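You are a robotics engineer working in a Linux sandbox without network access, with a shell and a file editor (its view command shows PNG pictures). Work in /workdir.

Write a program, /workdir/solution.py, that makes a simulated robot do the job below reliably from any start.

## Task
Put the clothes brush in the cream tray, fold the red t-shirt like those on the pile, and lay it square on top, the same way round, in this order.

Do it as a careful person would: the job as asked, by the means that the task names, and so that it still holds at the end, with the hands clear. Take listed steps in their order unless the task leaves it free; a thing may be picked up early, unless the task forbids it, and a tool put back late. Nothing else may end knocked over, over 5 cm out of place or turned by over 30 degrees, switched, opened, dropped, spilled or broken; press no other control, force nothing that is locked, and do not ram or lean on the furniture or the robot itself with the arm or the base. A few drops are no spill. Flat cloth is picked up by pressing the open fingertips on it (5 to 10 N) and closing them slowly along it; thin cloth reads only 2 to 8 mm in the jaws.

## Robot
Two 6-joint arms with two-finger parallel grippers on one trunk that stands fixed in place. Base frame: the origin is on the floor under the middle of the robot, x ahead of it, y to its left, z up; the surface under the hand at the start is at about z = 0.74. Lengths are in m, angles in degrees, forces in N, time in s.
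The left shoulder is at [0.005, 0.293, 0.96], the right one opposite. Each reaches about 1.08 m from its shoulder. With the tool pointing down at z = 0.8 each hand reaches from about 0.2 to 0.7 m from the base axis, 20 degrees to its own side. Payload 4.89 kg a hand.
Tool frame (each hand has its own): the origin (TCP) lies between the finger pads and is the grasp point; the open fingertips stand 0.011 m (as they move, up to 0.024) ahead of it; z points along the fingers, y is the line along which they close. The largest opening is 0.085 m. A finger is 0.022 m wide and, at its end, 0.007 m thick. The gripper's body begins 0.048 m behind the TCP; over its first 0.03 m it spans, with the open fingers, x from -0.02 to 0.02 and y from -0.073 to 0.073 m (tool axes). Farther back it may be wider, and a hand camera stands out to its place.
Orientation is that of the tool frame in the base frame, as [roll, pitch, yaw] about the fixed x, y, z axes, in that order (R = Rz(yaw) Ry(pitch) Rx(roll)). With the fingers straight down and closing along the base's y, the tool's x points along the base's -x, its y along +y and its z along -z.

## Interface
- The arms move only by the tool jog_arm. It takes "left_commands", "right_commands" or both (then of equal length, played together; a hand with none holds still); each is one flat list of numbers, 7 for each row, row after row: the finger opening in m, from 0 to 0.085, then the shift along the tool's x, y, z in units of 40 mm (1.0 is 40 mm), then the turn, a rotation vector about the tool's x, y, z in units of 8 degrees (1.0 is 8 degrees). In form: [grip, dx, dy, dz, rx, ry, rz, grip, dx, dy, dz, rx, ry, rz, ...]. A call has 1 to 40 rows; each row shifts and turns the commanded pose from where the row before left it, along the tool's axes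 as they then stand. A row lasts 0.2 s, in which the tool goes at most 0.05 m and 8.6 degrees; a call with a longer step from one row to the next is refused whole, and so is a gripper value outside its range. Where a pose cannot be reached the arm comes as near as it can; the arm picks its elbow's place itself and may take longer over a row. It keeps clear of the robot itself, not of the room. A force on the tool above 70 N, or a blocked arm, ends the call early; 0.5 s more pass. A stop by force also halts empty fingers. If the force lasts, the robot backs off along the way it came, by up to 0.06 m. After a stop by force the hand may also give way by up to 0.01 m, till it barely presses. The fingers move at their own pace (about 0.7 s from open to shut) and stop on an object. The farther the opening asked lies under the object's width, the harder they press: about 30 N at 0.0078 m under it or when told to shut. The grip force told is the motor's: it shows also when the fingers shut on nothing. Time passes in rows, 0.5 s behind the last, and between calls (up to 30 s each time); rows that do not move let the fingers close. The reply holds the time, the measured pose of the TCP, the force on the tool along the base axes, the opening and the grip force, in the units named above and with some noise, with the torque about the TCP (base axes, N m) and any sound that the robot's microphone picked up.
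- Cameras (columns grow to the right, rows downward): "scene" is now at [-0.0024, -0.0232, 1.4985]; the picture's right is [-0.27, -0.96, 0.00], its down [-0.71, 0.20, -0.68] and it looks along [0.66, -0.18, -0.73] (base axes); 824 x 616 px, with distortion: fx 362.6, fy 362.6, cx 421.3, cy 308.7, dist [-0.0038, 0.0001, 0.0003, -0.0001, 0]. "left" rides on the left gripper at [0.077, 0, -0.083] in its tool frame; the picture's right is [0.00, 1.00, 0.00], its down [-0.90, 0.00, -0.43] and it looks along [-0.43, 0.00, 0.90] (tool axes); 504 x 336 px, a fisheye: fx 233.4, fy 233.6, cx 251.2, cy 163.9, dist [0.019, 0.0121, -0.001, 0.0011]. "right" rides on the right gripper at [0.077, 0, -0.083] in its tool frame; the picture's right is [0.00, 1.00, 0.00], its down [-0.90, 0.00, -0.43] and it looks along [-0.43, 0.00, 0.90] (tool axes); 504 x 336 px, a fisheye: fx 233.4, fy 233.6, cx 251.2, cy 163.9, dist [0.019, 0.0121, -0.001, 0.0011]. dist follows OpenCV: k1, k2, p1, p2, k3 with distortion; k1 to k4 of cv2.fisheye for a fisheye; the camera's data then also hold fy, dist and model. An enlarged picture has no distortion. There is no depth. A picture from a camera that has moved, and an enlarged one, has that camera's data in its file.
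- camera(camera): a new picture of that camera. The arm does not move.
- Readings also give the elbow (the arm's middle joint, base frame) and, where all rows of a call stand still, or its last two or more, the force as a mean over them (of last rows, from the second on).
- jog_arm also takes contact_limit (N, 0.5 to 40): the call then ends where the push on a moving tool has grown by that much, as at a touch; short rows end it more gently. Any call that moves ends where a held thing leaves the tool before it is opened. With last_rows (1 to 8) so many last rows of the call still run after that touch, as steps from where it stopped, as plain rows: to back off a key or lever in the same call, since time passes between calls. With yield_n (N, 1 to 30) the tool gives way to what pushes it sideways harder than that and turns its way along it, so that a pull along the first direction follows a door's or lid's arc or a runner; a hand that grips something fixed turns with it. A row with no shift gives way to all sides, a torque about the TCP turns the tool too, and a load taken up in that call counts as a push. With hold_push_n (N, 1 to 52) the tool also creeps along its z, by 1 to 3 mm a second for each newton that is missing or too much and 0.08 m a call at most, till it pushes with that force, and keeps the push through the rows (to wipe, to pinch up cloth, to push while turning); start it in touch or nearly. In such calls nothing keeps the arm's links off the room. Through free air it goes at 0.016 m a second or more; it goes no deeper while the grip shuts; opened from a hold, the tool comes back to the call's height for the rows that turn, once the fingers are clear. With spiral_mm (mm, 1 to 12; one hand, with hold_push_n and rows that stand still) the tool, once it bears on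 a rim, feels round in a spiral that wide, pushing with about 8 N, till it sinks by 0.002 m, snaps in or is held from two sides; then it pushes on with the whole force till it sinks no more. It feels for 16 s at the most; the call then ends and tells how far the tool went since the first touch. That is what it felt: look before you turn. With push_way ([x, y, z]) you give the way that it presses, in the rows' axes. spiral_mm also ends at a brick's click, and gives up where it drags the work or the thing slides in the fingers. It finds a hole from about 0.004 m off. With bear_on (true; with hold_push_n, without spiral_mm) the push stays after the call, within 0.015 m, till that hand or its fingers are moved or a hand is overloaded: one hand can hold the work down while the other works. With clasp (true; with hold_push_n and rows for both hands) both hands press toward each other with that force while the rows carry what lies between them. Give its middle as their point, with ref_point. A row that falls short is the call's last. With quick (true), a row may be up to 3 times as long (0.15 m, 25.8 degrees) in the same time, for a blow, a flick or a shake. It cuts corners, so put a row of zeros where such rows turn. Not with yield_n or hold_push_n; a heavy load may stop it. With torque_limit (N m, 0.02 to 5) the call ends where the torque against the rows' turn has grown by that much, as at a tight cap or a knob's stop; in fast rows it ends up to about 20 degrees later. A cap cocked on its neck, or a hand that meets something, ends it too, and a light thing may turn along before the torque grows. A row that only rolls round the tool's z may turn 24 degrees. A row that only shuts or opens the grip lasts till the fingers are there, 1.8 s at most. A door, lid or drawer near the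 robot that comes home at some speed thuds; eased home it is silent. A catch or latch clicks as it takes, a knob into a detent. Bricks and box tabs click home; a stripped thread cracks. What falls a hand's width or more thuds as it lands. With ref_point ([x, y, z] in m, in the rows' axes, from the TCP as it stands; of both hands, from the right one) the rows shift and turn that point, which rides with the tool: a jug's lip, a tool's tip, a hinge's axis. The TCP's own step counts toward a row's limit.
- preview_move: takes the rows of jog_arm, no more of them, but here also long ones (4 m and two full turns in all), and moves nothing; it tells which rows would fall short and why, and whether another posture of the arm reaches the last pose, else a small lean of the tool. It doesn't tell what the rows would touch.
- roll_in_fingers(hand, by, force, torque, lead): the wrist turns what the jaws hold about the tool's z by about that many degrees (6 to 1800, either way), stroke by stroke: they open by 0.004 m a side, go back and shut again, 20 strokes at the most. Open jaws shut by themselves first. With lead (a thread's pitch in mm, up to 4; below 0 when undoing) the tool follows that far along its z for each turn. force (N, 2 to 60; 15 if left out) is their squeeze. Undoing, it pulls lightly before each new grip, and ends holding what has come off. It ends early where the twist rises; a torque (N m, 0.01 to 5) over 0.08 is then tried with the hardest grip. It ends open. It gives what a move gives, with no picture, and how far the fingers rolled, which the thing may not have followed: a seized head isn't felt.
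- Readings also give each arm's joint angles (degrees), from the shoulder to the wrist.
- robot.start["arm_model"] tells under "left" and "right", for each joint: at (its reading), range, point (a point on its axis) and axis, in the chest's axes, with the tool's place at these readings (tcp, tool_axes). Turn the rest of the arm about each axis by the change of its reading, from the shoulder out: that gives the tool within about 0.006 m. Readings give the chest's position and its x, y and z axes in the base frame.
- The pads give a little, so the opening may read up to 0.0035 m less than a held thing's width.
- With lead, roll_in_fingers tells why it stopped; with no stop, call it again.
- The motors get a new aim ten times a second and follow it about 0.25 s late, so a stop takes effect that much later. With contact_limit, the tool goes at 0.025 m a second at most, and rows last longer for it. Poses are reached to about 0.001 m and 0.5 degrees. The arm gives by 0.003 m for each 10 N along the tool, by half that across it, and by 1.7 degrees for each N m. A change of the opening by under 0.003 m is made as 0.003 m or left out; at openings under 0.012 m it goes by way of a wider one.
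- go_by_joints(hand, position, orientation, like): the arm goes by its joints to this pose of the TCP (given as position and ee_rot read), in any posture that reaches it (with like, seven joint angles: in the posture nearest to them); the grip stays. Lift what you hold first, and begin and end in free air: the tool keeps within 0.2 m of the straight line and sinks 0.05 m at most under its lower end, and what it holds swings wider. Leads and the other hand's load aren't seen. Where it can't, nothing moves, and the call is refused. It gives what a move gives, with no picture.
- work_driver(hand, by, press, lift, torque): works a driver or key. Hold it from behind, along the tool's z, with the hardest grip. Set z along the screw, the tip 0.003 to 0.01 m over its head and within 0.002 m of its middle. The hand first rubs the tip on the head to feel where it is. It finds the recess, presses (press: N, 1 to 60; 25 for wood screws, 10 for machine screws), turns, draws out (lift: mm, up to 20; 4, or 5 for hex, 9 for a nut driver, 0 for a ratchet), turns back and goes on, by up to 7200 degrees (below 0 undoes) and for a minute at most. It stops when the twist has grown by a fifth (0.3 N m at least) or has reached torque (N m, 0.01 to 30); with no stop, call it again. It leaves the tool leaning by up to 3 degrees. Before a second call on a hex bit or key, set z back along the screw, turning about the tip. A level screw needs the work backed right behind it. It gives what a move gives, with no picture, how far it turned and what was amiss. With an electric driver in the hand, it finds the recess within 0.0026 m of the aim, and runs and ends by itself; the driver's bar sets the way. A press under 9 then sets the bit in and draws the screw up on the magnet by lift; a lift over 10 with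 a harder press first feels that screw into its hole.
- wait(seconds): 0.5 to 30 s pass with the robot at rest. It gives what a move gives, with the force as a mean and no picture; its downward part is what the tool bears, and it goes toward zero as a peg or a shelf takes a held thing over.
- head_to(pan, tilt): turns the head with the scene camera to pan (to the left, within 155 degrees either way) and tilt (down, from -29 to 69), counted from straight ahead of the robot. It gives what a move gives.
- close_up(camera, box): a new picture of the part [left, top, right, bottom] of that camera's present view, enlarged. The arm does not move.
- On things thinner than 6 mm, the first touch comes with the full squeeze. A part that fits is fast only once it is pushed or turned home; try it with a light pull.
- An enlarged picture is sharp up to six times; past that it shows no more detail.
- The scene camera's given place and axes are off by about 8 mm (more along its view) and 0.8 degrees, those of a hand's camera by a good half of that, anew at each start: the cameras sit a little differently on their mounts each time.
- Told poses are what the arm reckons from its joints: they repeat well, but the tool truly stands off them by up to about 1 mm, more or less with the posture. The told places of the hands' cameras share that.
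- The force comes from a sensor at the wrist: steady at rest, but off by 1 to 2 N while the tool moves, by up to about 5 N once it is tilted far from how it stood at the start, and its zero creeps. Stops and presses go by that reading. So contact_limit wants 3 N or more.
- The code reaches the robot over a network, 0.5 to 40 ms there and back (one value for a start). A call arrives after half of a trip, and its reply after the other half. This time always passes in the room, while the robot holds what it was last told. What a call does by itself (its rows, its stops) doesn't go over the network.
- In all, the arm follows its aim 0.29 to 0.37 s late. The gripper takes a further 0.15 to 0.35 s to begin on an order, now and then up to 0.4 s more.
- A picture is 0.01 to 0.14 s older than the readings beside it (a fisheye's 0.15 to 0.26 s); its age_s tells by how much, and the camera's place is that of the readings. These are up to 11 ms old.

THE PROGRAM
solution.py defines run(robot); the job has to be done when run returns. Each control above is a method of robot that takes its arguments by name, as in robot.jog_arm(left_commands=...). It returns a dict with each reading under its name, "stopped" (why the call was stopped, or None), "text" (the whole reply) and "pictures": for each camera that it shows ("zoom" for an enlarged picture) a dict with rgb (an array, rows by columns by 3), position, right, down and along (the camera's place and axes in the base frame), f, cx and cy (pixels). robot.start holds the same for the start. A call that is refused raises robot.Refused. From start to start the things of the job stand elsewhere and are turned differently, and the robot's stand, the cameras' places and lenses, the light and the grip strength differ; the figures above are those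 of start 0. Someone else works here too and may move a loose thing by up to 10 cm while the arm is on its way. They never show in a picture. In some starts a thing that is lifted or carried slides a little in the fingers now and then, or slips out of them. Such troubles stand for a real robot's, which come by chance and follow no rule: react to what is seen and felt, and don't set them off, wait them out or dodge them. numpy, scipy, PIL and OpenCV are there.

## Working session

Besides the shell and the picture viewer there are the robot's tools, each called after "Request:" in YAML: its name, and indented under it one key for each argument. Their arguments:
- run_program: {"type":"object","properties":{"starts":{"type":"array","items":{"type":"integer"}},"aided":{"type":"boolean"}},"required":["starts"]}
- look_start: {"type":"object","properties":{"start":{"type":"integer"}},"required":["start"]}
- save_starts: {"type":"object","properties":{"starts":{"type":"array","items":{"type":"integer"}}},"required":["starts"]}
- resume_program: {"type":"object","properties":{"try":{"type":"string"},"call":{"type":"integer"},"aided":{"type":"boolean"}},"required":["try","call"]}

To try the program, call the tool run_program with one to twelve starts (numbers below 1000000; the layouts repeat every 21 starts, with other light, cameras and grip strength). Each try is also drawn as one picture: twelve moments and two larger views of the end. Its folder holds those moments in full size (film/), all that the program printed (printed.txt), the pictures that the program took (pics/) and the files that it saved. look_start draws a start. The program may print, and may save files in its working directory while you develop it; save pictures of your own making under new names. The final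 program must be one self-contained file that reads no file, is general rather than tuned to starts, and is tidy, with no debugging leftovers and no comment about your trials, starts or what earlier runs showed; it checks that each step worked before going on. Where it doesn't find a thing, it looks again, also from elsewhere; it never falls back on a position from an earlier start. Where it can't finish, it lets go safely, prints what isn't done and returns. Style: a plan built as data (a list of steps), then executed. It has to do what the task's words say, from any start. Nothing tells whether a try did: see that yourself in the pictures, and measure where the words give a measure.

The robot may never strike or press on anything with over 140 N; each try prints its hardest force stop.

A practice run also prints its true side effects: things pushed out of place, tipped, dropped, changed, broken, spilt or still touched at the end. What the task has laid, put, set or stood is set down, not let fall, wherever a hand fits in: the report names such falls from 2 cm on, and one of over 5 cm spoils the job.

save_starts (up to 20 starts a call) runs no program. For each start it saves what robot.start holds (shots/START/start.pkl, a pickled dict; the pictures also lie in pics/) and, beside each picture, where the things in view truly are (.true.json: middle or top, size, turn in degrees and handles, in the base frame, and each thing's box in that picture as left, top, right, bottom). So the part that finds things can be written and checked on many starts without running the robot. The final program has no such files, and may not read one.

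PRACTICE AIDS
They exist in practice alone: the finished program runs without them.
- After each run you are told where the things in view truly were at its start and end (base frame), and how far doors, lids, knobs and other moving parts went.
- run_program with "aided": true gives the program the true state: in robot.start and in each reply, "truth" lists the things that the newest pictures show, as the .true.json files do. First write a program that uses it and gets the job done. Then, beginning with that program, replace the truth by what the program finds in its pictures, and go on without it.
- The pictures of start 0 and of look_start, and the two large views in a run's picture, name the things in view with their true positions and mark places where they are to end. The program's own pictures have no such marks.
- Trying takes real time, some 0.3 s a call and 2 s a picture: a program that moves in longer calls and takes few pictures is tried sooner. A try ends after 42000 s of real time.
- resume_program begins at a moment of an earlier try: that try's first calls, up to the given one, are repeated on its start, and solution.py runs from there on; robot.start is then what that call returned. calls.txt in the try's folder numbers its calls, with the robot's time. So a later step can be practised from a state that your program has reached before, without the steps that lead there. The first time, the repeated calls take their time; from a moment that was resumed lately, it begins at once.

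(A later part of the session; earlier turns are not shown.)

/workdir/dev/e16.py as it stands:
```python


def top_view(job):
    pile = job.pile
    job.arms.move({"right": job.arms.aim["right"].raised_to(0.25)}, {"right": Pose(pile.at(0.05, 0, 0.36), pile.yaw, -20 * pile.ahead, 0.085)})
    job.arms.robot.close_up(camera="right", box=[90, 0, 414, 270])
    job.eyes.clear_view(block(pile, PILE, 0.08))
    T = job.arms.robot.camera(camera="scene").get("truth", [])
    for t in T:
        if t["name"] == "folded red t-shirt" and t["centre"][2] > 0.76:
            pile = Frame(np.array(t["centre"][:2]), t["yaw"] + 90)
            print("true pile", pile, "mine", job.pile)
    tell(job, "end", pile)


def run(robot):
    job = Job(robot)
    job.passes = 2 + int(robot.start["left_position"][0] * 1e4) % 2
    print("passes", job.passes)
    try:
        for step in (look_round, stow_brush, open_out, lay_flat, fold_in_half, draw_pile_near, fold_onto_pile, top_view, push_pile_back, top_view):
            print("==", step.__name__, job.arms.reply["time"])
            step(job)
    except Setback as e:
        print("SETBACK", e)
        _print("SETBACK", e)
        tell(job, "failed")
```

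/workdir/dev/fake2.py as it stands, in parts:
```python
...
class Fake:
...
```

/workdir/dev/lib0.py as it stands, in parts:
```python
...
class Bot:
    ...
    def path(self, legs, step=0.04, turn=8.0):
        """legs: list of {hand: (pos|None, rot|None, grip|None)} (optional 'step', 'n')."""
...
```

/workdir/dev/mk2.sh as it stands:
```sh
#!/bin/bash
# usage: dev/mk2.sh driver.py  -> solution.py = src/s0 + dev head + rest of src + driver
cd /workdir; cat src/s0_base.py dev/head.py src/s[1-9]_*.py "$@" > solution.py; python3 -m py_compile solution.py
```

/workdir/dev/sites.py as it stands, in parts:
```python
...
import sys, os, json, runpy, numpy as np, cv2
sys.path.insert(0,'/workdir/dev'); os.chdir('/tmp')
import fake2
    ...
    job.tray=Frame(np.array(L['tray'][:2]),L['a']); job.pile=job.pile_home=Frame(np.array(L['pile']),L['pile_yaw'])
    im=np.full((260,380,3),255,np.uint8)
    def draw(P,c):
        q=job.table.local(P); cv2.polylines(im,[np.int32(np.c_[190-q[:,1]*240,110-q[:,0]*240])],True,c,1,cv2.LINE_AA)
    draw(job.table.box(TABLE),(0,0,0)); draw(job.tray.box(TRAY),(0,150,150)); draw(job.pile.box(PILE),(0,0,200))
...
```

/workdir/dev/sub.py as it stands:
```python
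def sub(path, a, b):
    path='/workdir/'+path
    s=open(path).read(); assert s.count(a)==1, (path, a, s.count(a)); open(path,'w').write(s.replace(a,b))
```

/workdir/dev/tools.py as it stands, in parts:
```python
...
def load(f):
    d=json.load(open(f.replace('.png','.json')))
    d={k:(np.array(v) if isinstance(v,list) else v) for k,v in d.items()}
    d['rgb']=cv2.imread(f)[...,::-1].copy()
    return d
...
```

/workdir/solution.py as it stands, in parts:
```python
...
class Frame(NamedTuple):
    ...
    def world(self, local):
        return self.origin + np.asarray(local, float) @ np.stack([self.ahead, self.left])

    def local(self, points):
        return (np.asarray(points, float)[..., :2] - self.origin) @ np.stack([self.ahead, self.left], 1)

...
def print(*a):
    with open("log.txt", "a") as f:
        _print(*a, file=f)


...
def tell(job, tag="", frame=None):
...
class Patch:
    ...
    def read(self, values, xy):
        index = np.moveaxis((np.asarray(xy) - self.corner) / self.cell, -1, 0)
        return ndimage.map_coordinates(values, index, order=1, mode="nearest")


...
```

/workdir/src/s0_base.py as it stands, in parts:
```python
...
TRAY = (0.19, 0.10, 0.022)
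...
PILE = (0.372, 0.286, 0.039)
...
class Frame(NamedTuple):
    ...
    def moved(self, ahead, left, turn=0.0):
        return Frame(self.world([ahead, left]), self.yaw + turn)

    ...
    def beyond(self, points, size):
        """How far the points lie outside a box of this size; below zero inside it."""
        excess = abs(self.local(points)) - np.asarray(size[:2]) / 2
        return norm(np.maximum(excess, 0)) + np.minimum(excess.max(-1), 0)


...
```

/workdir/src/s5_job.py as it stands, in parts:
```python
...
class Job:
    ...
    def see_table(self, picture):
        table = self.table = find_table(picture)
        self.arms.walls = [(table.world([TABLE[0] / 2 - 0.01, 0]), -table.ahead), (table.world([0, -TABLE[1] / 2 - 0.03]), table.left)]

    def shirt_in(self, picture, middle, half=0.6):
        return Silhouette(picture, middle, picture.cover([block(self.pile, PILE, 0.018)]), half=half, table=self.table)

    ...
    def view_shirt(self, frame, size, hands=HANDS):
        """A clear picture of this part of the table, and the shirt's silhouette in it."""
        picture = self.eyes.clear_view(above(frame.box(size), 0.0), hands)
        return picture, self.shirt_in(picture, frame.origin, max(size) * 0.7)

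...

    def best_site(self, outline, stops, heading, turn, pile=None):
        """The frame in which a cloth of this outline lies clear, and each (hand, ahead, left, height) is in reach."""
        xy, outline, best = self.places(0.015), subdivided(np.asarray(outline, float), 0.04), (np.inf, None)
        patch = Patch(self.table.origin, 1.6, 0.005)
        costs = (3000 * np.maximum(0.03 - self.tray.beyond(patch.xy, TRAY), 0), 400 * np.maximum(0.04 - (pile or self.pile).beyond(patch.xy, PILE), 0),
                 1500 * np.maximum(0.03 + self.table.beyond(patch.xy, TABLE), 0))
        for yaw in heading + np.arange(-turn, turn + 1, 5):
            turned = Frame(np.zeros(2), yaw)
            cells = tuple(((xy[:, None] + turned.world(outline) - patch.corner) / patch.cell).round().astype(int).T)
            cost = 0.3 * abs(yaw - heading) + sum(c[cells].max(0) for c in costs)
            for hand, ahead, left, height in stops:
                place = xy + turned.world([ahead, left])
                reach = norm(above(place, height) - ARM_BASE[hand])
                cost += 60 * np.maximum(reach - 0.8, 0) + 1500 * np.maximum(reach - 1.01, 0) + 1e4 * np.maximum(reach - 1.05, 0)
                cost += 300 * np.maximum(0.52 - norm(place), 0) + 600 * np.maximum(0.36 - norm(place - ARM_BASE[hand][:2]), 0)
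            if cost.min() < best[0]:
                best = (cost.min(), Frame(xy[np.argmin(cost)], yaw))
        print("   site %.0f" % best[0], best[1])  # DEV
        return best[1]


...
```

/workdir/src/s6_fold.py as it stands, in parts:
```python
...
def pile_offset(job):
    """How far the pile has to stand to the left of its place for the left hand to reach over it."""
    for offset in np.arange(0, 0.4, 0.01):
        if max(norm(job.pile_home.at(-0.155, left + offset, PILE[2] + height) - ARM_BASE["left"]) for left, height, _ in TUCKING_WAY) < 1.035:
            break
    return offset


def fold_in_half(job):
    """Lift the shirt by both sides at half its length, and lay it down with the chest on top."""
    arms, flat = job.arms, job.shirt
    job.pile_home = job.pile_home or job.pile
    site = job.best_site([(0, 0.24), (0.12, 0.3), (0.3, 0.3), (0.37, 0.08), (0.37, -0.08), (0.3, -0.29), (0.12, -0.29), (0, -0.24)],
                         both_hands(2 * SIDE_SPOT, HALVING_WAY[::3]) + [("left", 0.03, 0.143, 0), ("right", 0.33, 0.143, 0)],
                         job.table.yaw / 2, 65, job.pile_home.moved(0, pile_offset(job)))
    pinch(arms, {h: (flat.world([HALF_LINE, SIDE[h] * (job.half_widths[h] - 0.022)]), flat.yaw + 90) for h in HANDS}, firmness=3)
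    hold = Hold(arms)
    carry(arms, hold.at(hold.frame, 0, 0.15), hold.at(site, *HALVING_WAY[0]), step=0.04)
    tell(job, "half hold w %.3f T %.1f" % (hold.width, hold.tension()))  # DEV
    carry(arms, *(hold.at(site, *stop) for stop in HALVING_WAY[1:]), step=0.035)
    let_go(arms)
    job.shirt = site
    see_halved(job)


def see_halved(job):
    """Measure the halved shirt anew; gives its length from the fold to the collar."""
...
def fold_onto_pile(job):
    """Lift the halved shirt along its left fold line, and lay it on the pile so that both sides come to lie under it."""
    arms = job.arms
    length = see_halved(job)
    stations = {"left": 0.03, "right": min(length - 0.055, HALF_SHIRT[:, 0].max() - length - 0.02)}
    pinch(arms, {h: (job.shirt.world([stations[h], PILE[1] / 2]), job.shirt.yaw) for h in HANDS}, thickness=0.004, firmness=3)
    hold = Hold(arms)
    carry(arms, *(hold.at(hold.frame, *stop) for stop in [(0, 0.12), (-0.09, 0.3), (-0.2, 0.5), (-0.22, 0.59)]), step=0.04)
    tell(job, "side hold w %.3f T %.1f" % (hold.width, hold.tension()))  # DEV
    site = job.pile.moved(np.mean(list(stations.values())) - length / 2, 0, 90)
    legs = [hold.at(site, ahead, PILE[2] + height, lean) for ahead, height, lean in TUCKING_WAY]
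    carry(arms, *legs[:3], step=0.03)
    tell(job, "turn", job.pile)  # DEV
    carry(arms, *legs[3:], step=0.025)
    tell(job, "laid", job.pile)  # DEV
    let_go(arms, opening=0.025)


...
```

View /tmp/m.png

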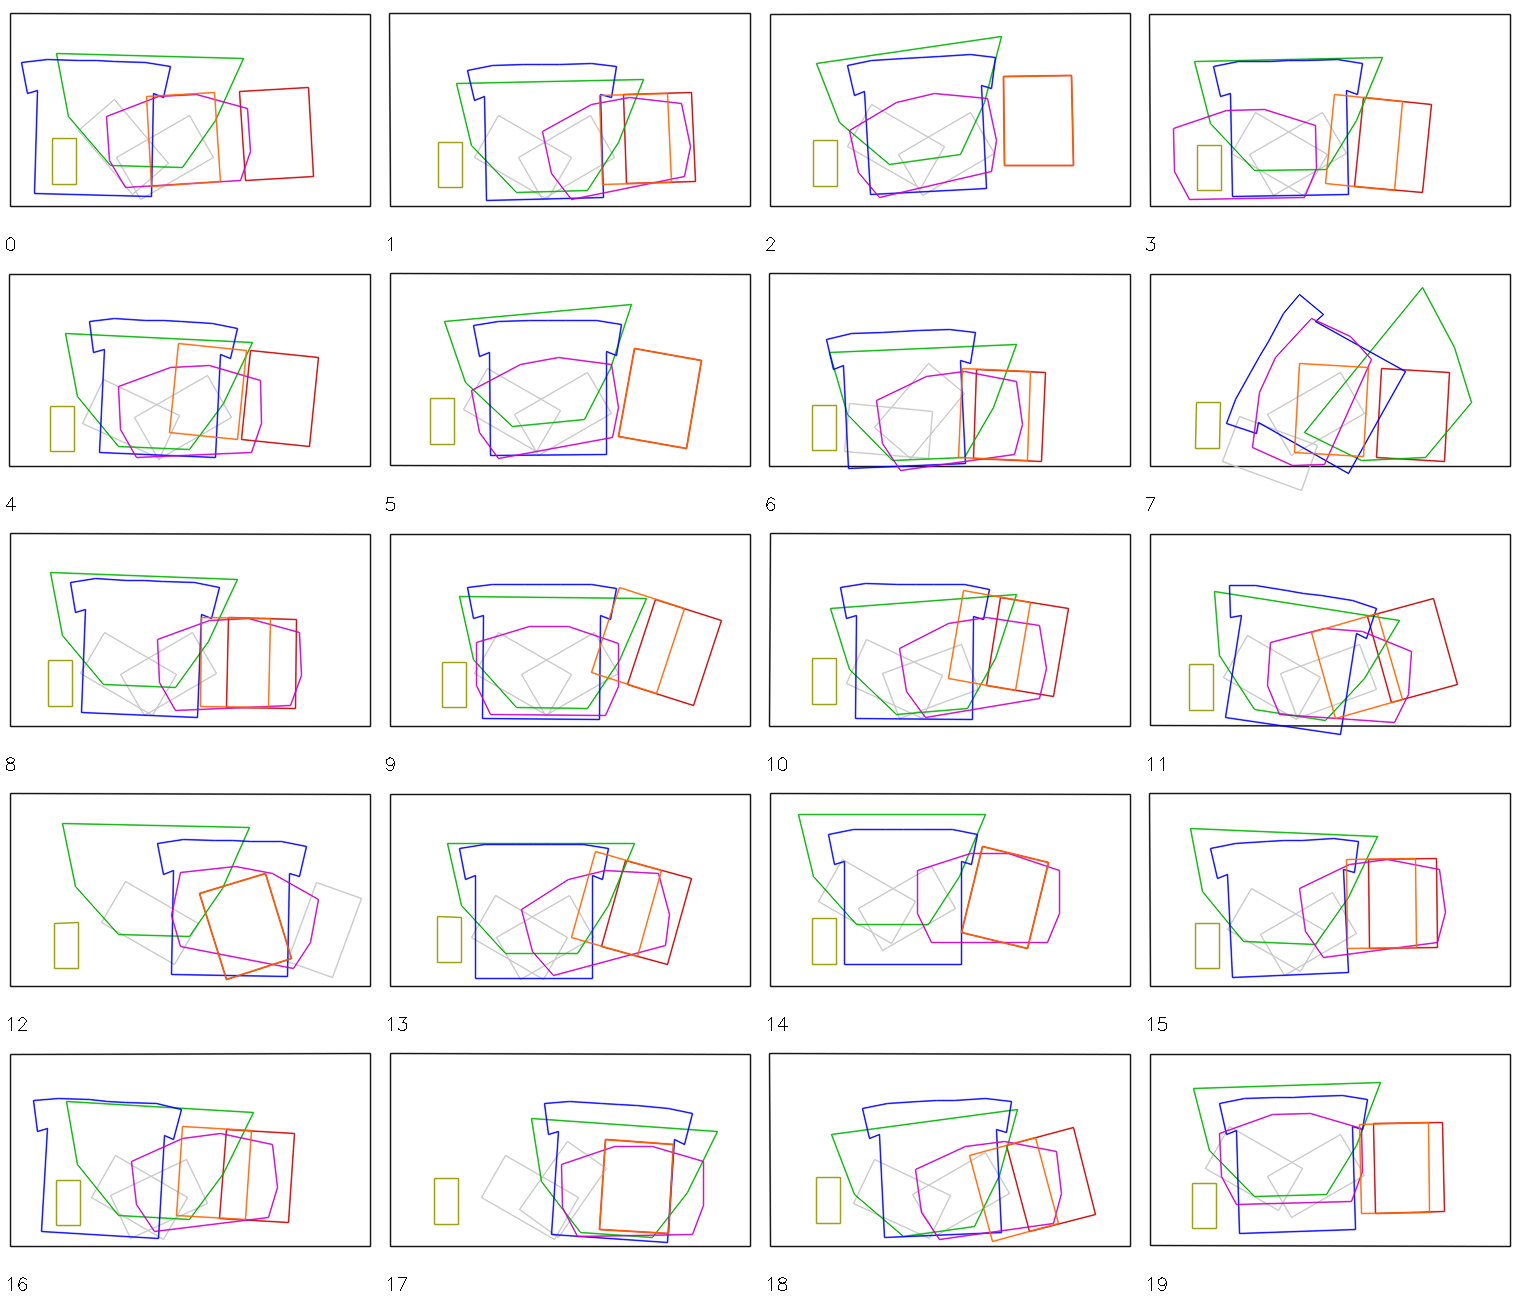

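```bash
cd /workdir && python3 - <<'EOF'
import sys; sys.path.insert(0,'/workdir/dev')
from sub import sub
p='src/s5_job.py'
sub(p,'''        costs = (3000 * np.maximum(0.03 - self.tray.beyond(patch.xy, TRAY), 0), 400 * np.maximum(0.04 - (pile or self.pile).beyond(patch.xy, PILE), 0),
''','''        costs = (3000 * np.maximum(0.03 - self.tray.moved(0, 0.5).beyond(patch.xy, (TRAY[0], TRAY[1] + 1)), 0),
                 1000 * np.maximum(0.04 - (pile or self.pile).moved(0, -0.5).beyond(patch.xy, (PILE[0], PILE[1] + 1)), 0),
''')
sub('dev/sites.py',"np.full((260,380,3)","np.full((200,310,3)")
sub('dev/sites.py',"190-q[:,1]*240,110-q[:,0]*240","155-q[:,1]*200,85-q[:,0]*200")
sub('dev/sites.py',"(4,250)","(270,25)")
EOF
dev/mk2.sh dev/e16.py; python3 dev/sites.py $(seq 0 19) | sed 's/|hang//g; s/|diag|diag//; s/|sleeve|flat//; s/|half|halved//; s/|halved|side|turn|laid//; s/site //g; s/|push.*//' | tr '\n' ';'
```

```text
0 t 137 2|23|30|27|232;1 t 126 16|10|92|50|200;2 t 109 10|2|23|17|42 {};3 t 129 7|12|59|37|232;4 t 129 11|14|54|50|241;5 t 109 11|1|23|14|46 {};6 t 128 28|19|183|137|252;7 t 147 14|282|!!{'reach': 1}|179|276|275;8 t 128 8|7|28|22|156;9 t 127 10|7|17|32|147;10 t 127 17|11|109|43|222;11 t 132 20|13|140|170|285;12 t 124 69|1|107|66|109 {};13 t 129 11|10|74|31|193;14 t 114 9|4|19|43|72 {};15 t 134 9|5|47|18|97;16 t 130 10|11|115|34|236;17 t 115 68|8|139|152|241 {};18 t 126 13|11|56|42|213;19 t 132 8|4|19|6|68;
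```

View /tmp/m.png

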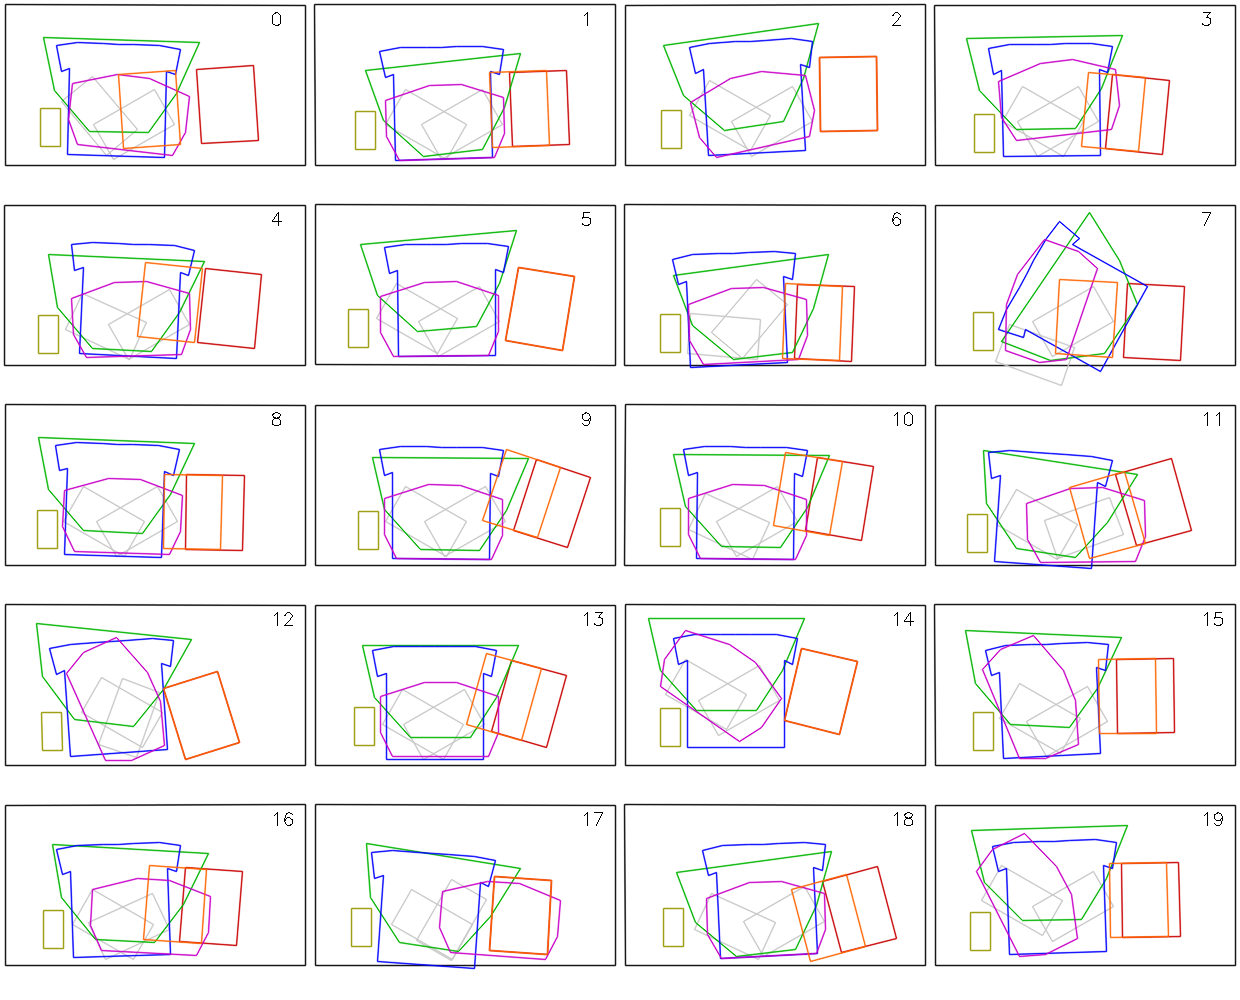

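```bash
cd /workdir && python3 - <<'EOF'
import sys; sys.path.insert(0,'/workdir/dev')
from sub import sub
p='src/s5_job.py'
sub(p,"heading, turn, pile=None):","heading, turn, pile_offset=0.0):")
sub(p,'''                 1000 * np.maximum(0.04 - (pile or self.pile).moved(0, -0.5).beyond(patch.xy, (PILE[0], PILE[1] + 1)), 0),
''','''                 1500 * np.maximum(0.03 - self.pile.moved(0, -0.5).beyond(patch.xy, (PILE[0], PILE[1] + 1)), 0),
                 100 * np.maximum(PILE[1] / 2 + pile_offset - self.pile.local(patch.xy)[..., 1], 0),
''')
p='src/s6_fold.py'
sub(p,"job.table.yaw / 2, 65, job.pile_home.moved(0, pile_offset(job)))","job.table.yaw / 2, 20 + abs(job.table.yaw) // 5 * 5, pile_offset(job))")
sub(p,"    see_halved(job)\n\n\ndef see","    job.length = see_halved(job)\n\n\ndef see")
sub(p,"    length = see_halved(job)\n    stations","    length = job.length\n    job.view_shirt(job.shirt.moved(0.18, 0), (0.55, 0.75)); tell(job, 'drawn')  # DEV\n    stations")
EOF
dev/mk2.sh dev/e16.py; python3 dev/sites.py 0 1 2 8 13 19 | cut -c1-200
cat > /tmp/t.py <<'EOF'
import sys,os,pickle,json,numpy as np
sys.path.insert(0,'/workdir/dev'); os.chdir('/tmp')
import fake2
G={}; exec(open('/workdir/solution.py').read(),G)
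Ls=json.load(open('/workdir/dev/layouts.json'))
E=[]
for i in range(20):
    r=fake2.Fake(i); job=G['Job'](r); job.see_table(job.eyes.wide); L=Ls[str(i)]
    job.pile=G['Frame'](np.array(L['pile']),L['pile_yaw'])
    s=job.shirt_in(job.eyes.wide,job.table.origin,0.85); eye=job.eyes.wide.position
    m=s.points.mean(0); m+=(eye[:2]-m)*0.05/(eye[2]-0.74)
    c=np.array(G['truth'](r.start,'red t-shirt')['centre'][:2]); E.append([*G['Frame'](c,G['angle_of'](c)).local(m),s.area])
print(np.median(E,0),np.std(E,0),np.max(E,0))
# synthetic check of find_sleeves
import cv2,time
S=G['Silhouette'].__new__(G['Silhouette']); S.patch=G['Patch'](np.array([0.7,0]),0.6,0.0025)
l,r_=np.array([0.535,0.345]),np.array([0.015,-0.225]); f=G['Frame']((l+r_)/2,G['angle_of'](l-r_)-90); line=G['Frame'](np.array([0.95,0]),0.)
P=f.local(G['subdivided'](G['SHIRT'],0.003)); m=np.zeros(S.patch.xy.shape[:2],np.uint8)
for sg in (1,-1):
    Q=P[P[:,0]*sg>=0].copy(); Q[:,0]=-abs(Q[:,0]); cv2.fillPoly(m,[np.int32((line.world(Q)-S.patch.corner)/0.0025)[:,::-1]],1)
S.mask=m>0; G['print']=print; t=time.time(); print(G['find_sleeves'](S,line,0.76),time.time()-t)
EOF
python3 /tmp/t.py
```

```text
0 t 137 site 2|hang|site 23|hang|site 33|diag|diag|site 27|sleeve|flat|site 57|half|halved|push right 0.390 -83.5 5.0 cost 29|drawn|side|turn|laid|push right -0.390 -83.5 30.0 cost 4 {}
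1 t 125 site 16|hang|site 10|hang|site 111|diag|diag|site 49|sleeve|flat|site 100|half|halved|push right 0.100 89.5 10.0 cost 23|drawn|side|turn|laid|push right -0.100 89.5 30.0 cost 4 {}
2 t 110 site 10|hang|site 2|hang|site 23|diag|diag|site 16|sleeve|flat|site 32|half|halved|drawn|side|turn|laid {}
8 t 128 site 8|hang|site 7|hang|site 26|diag|diag|site 22|sleeve|flat|site 50|half|halved|push right 0.110 93.5 30.0 cost 4|drawn|side|turn|laid|push left -0.110 -86.5 30.0 cost 4 {}
13 t 129 site 10|hang|site 10|hang|site 76|diag|diag|site 31|sleeve|flat|site 123|half|halved|push right 0.130 74.5 30.0 cost 3|drawn|side|turn|laid|push right -0.130 -105.5 15.0 cost 20 {}
19 t 127 site 7|hang|site 4|hang|site 20|diag|diag|site 6|sleeve|flat|site 25|half|halved|push right 0.060 87.5 30.0 cost 3|drawn|side|turn|laid|push right -0.060 -92.5 30.0 cost 4 {}
[-0.022  0.007  0.054] [0.013 0.01  0.003] [0.003 0.021 0.059]
   fit 0.007 shift 0.008 [ 0.538 -0.334] [0.021 0.23 ] [[-0.43659616187393896, -0.009326248755544633], [-0.09842184652627052, 0.35656411080433625]] seen [0.079 0.161 0.245 0.483 0.471 0.458 0.431 0.39  0.315 0.208]
{'left': (array([0.843, 0.355]), -75.22846321298218), 'right': (array([ 0.505, -0.01 ]), -8.887131132170325)} 0.0686330795288086
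```

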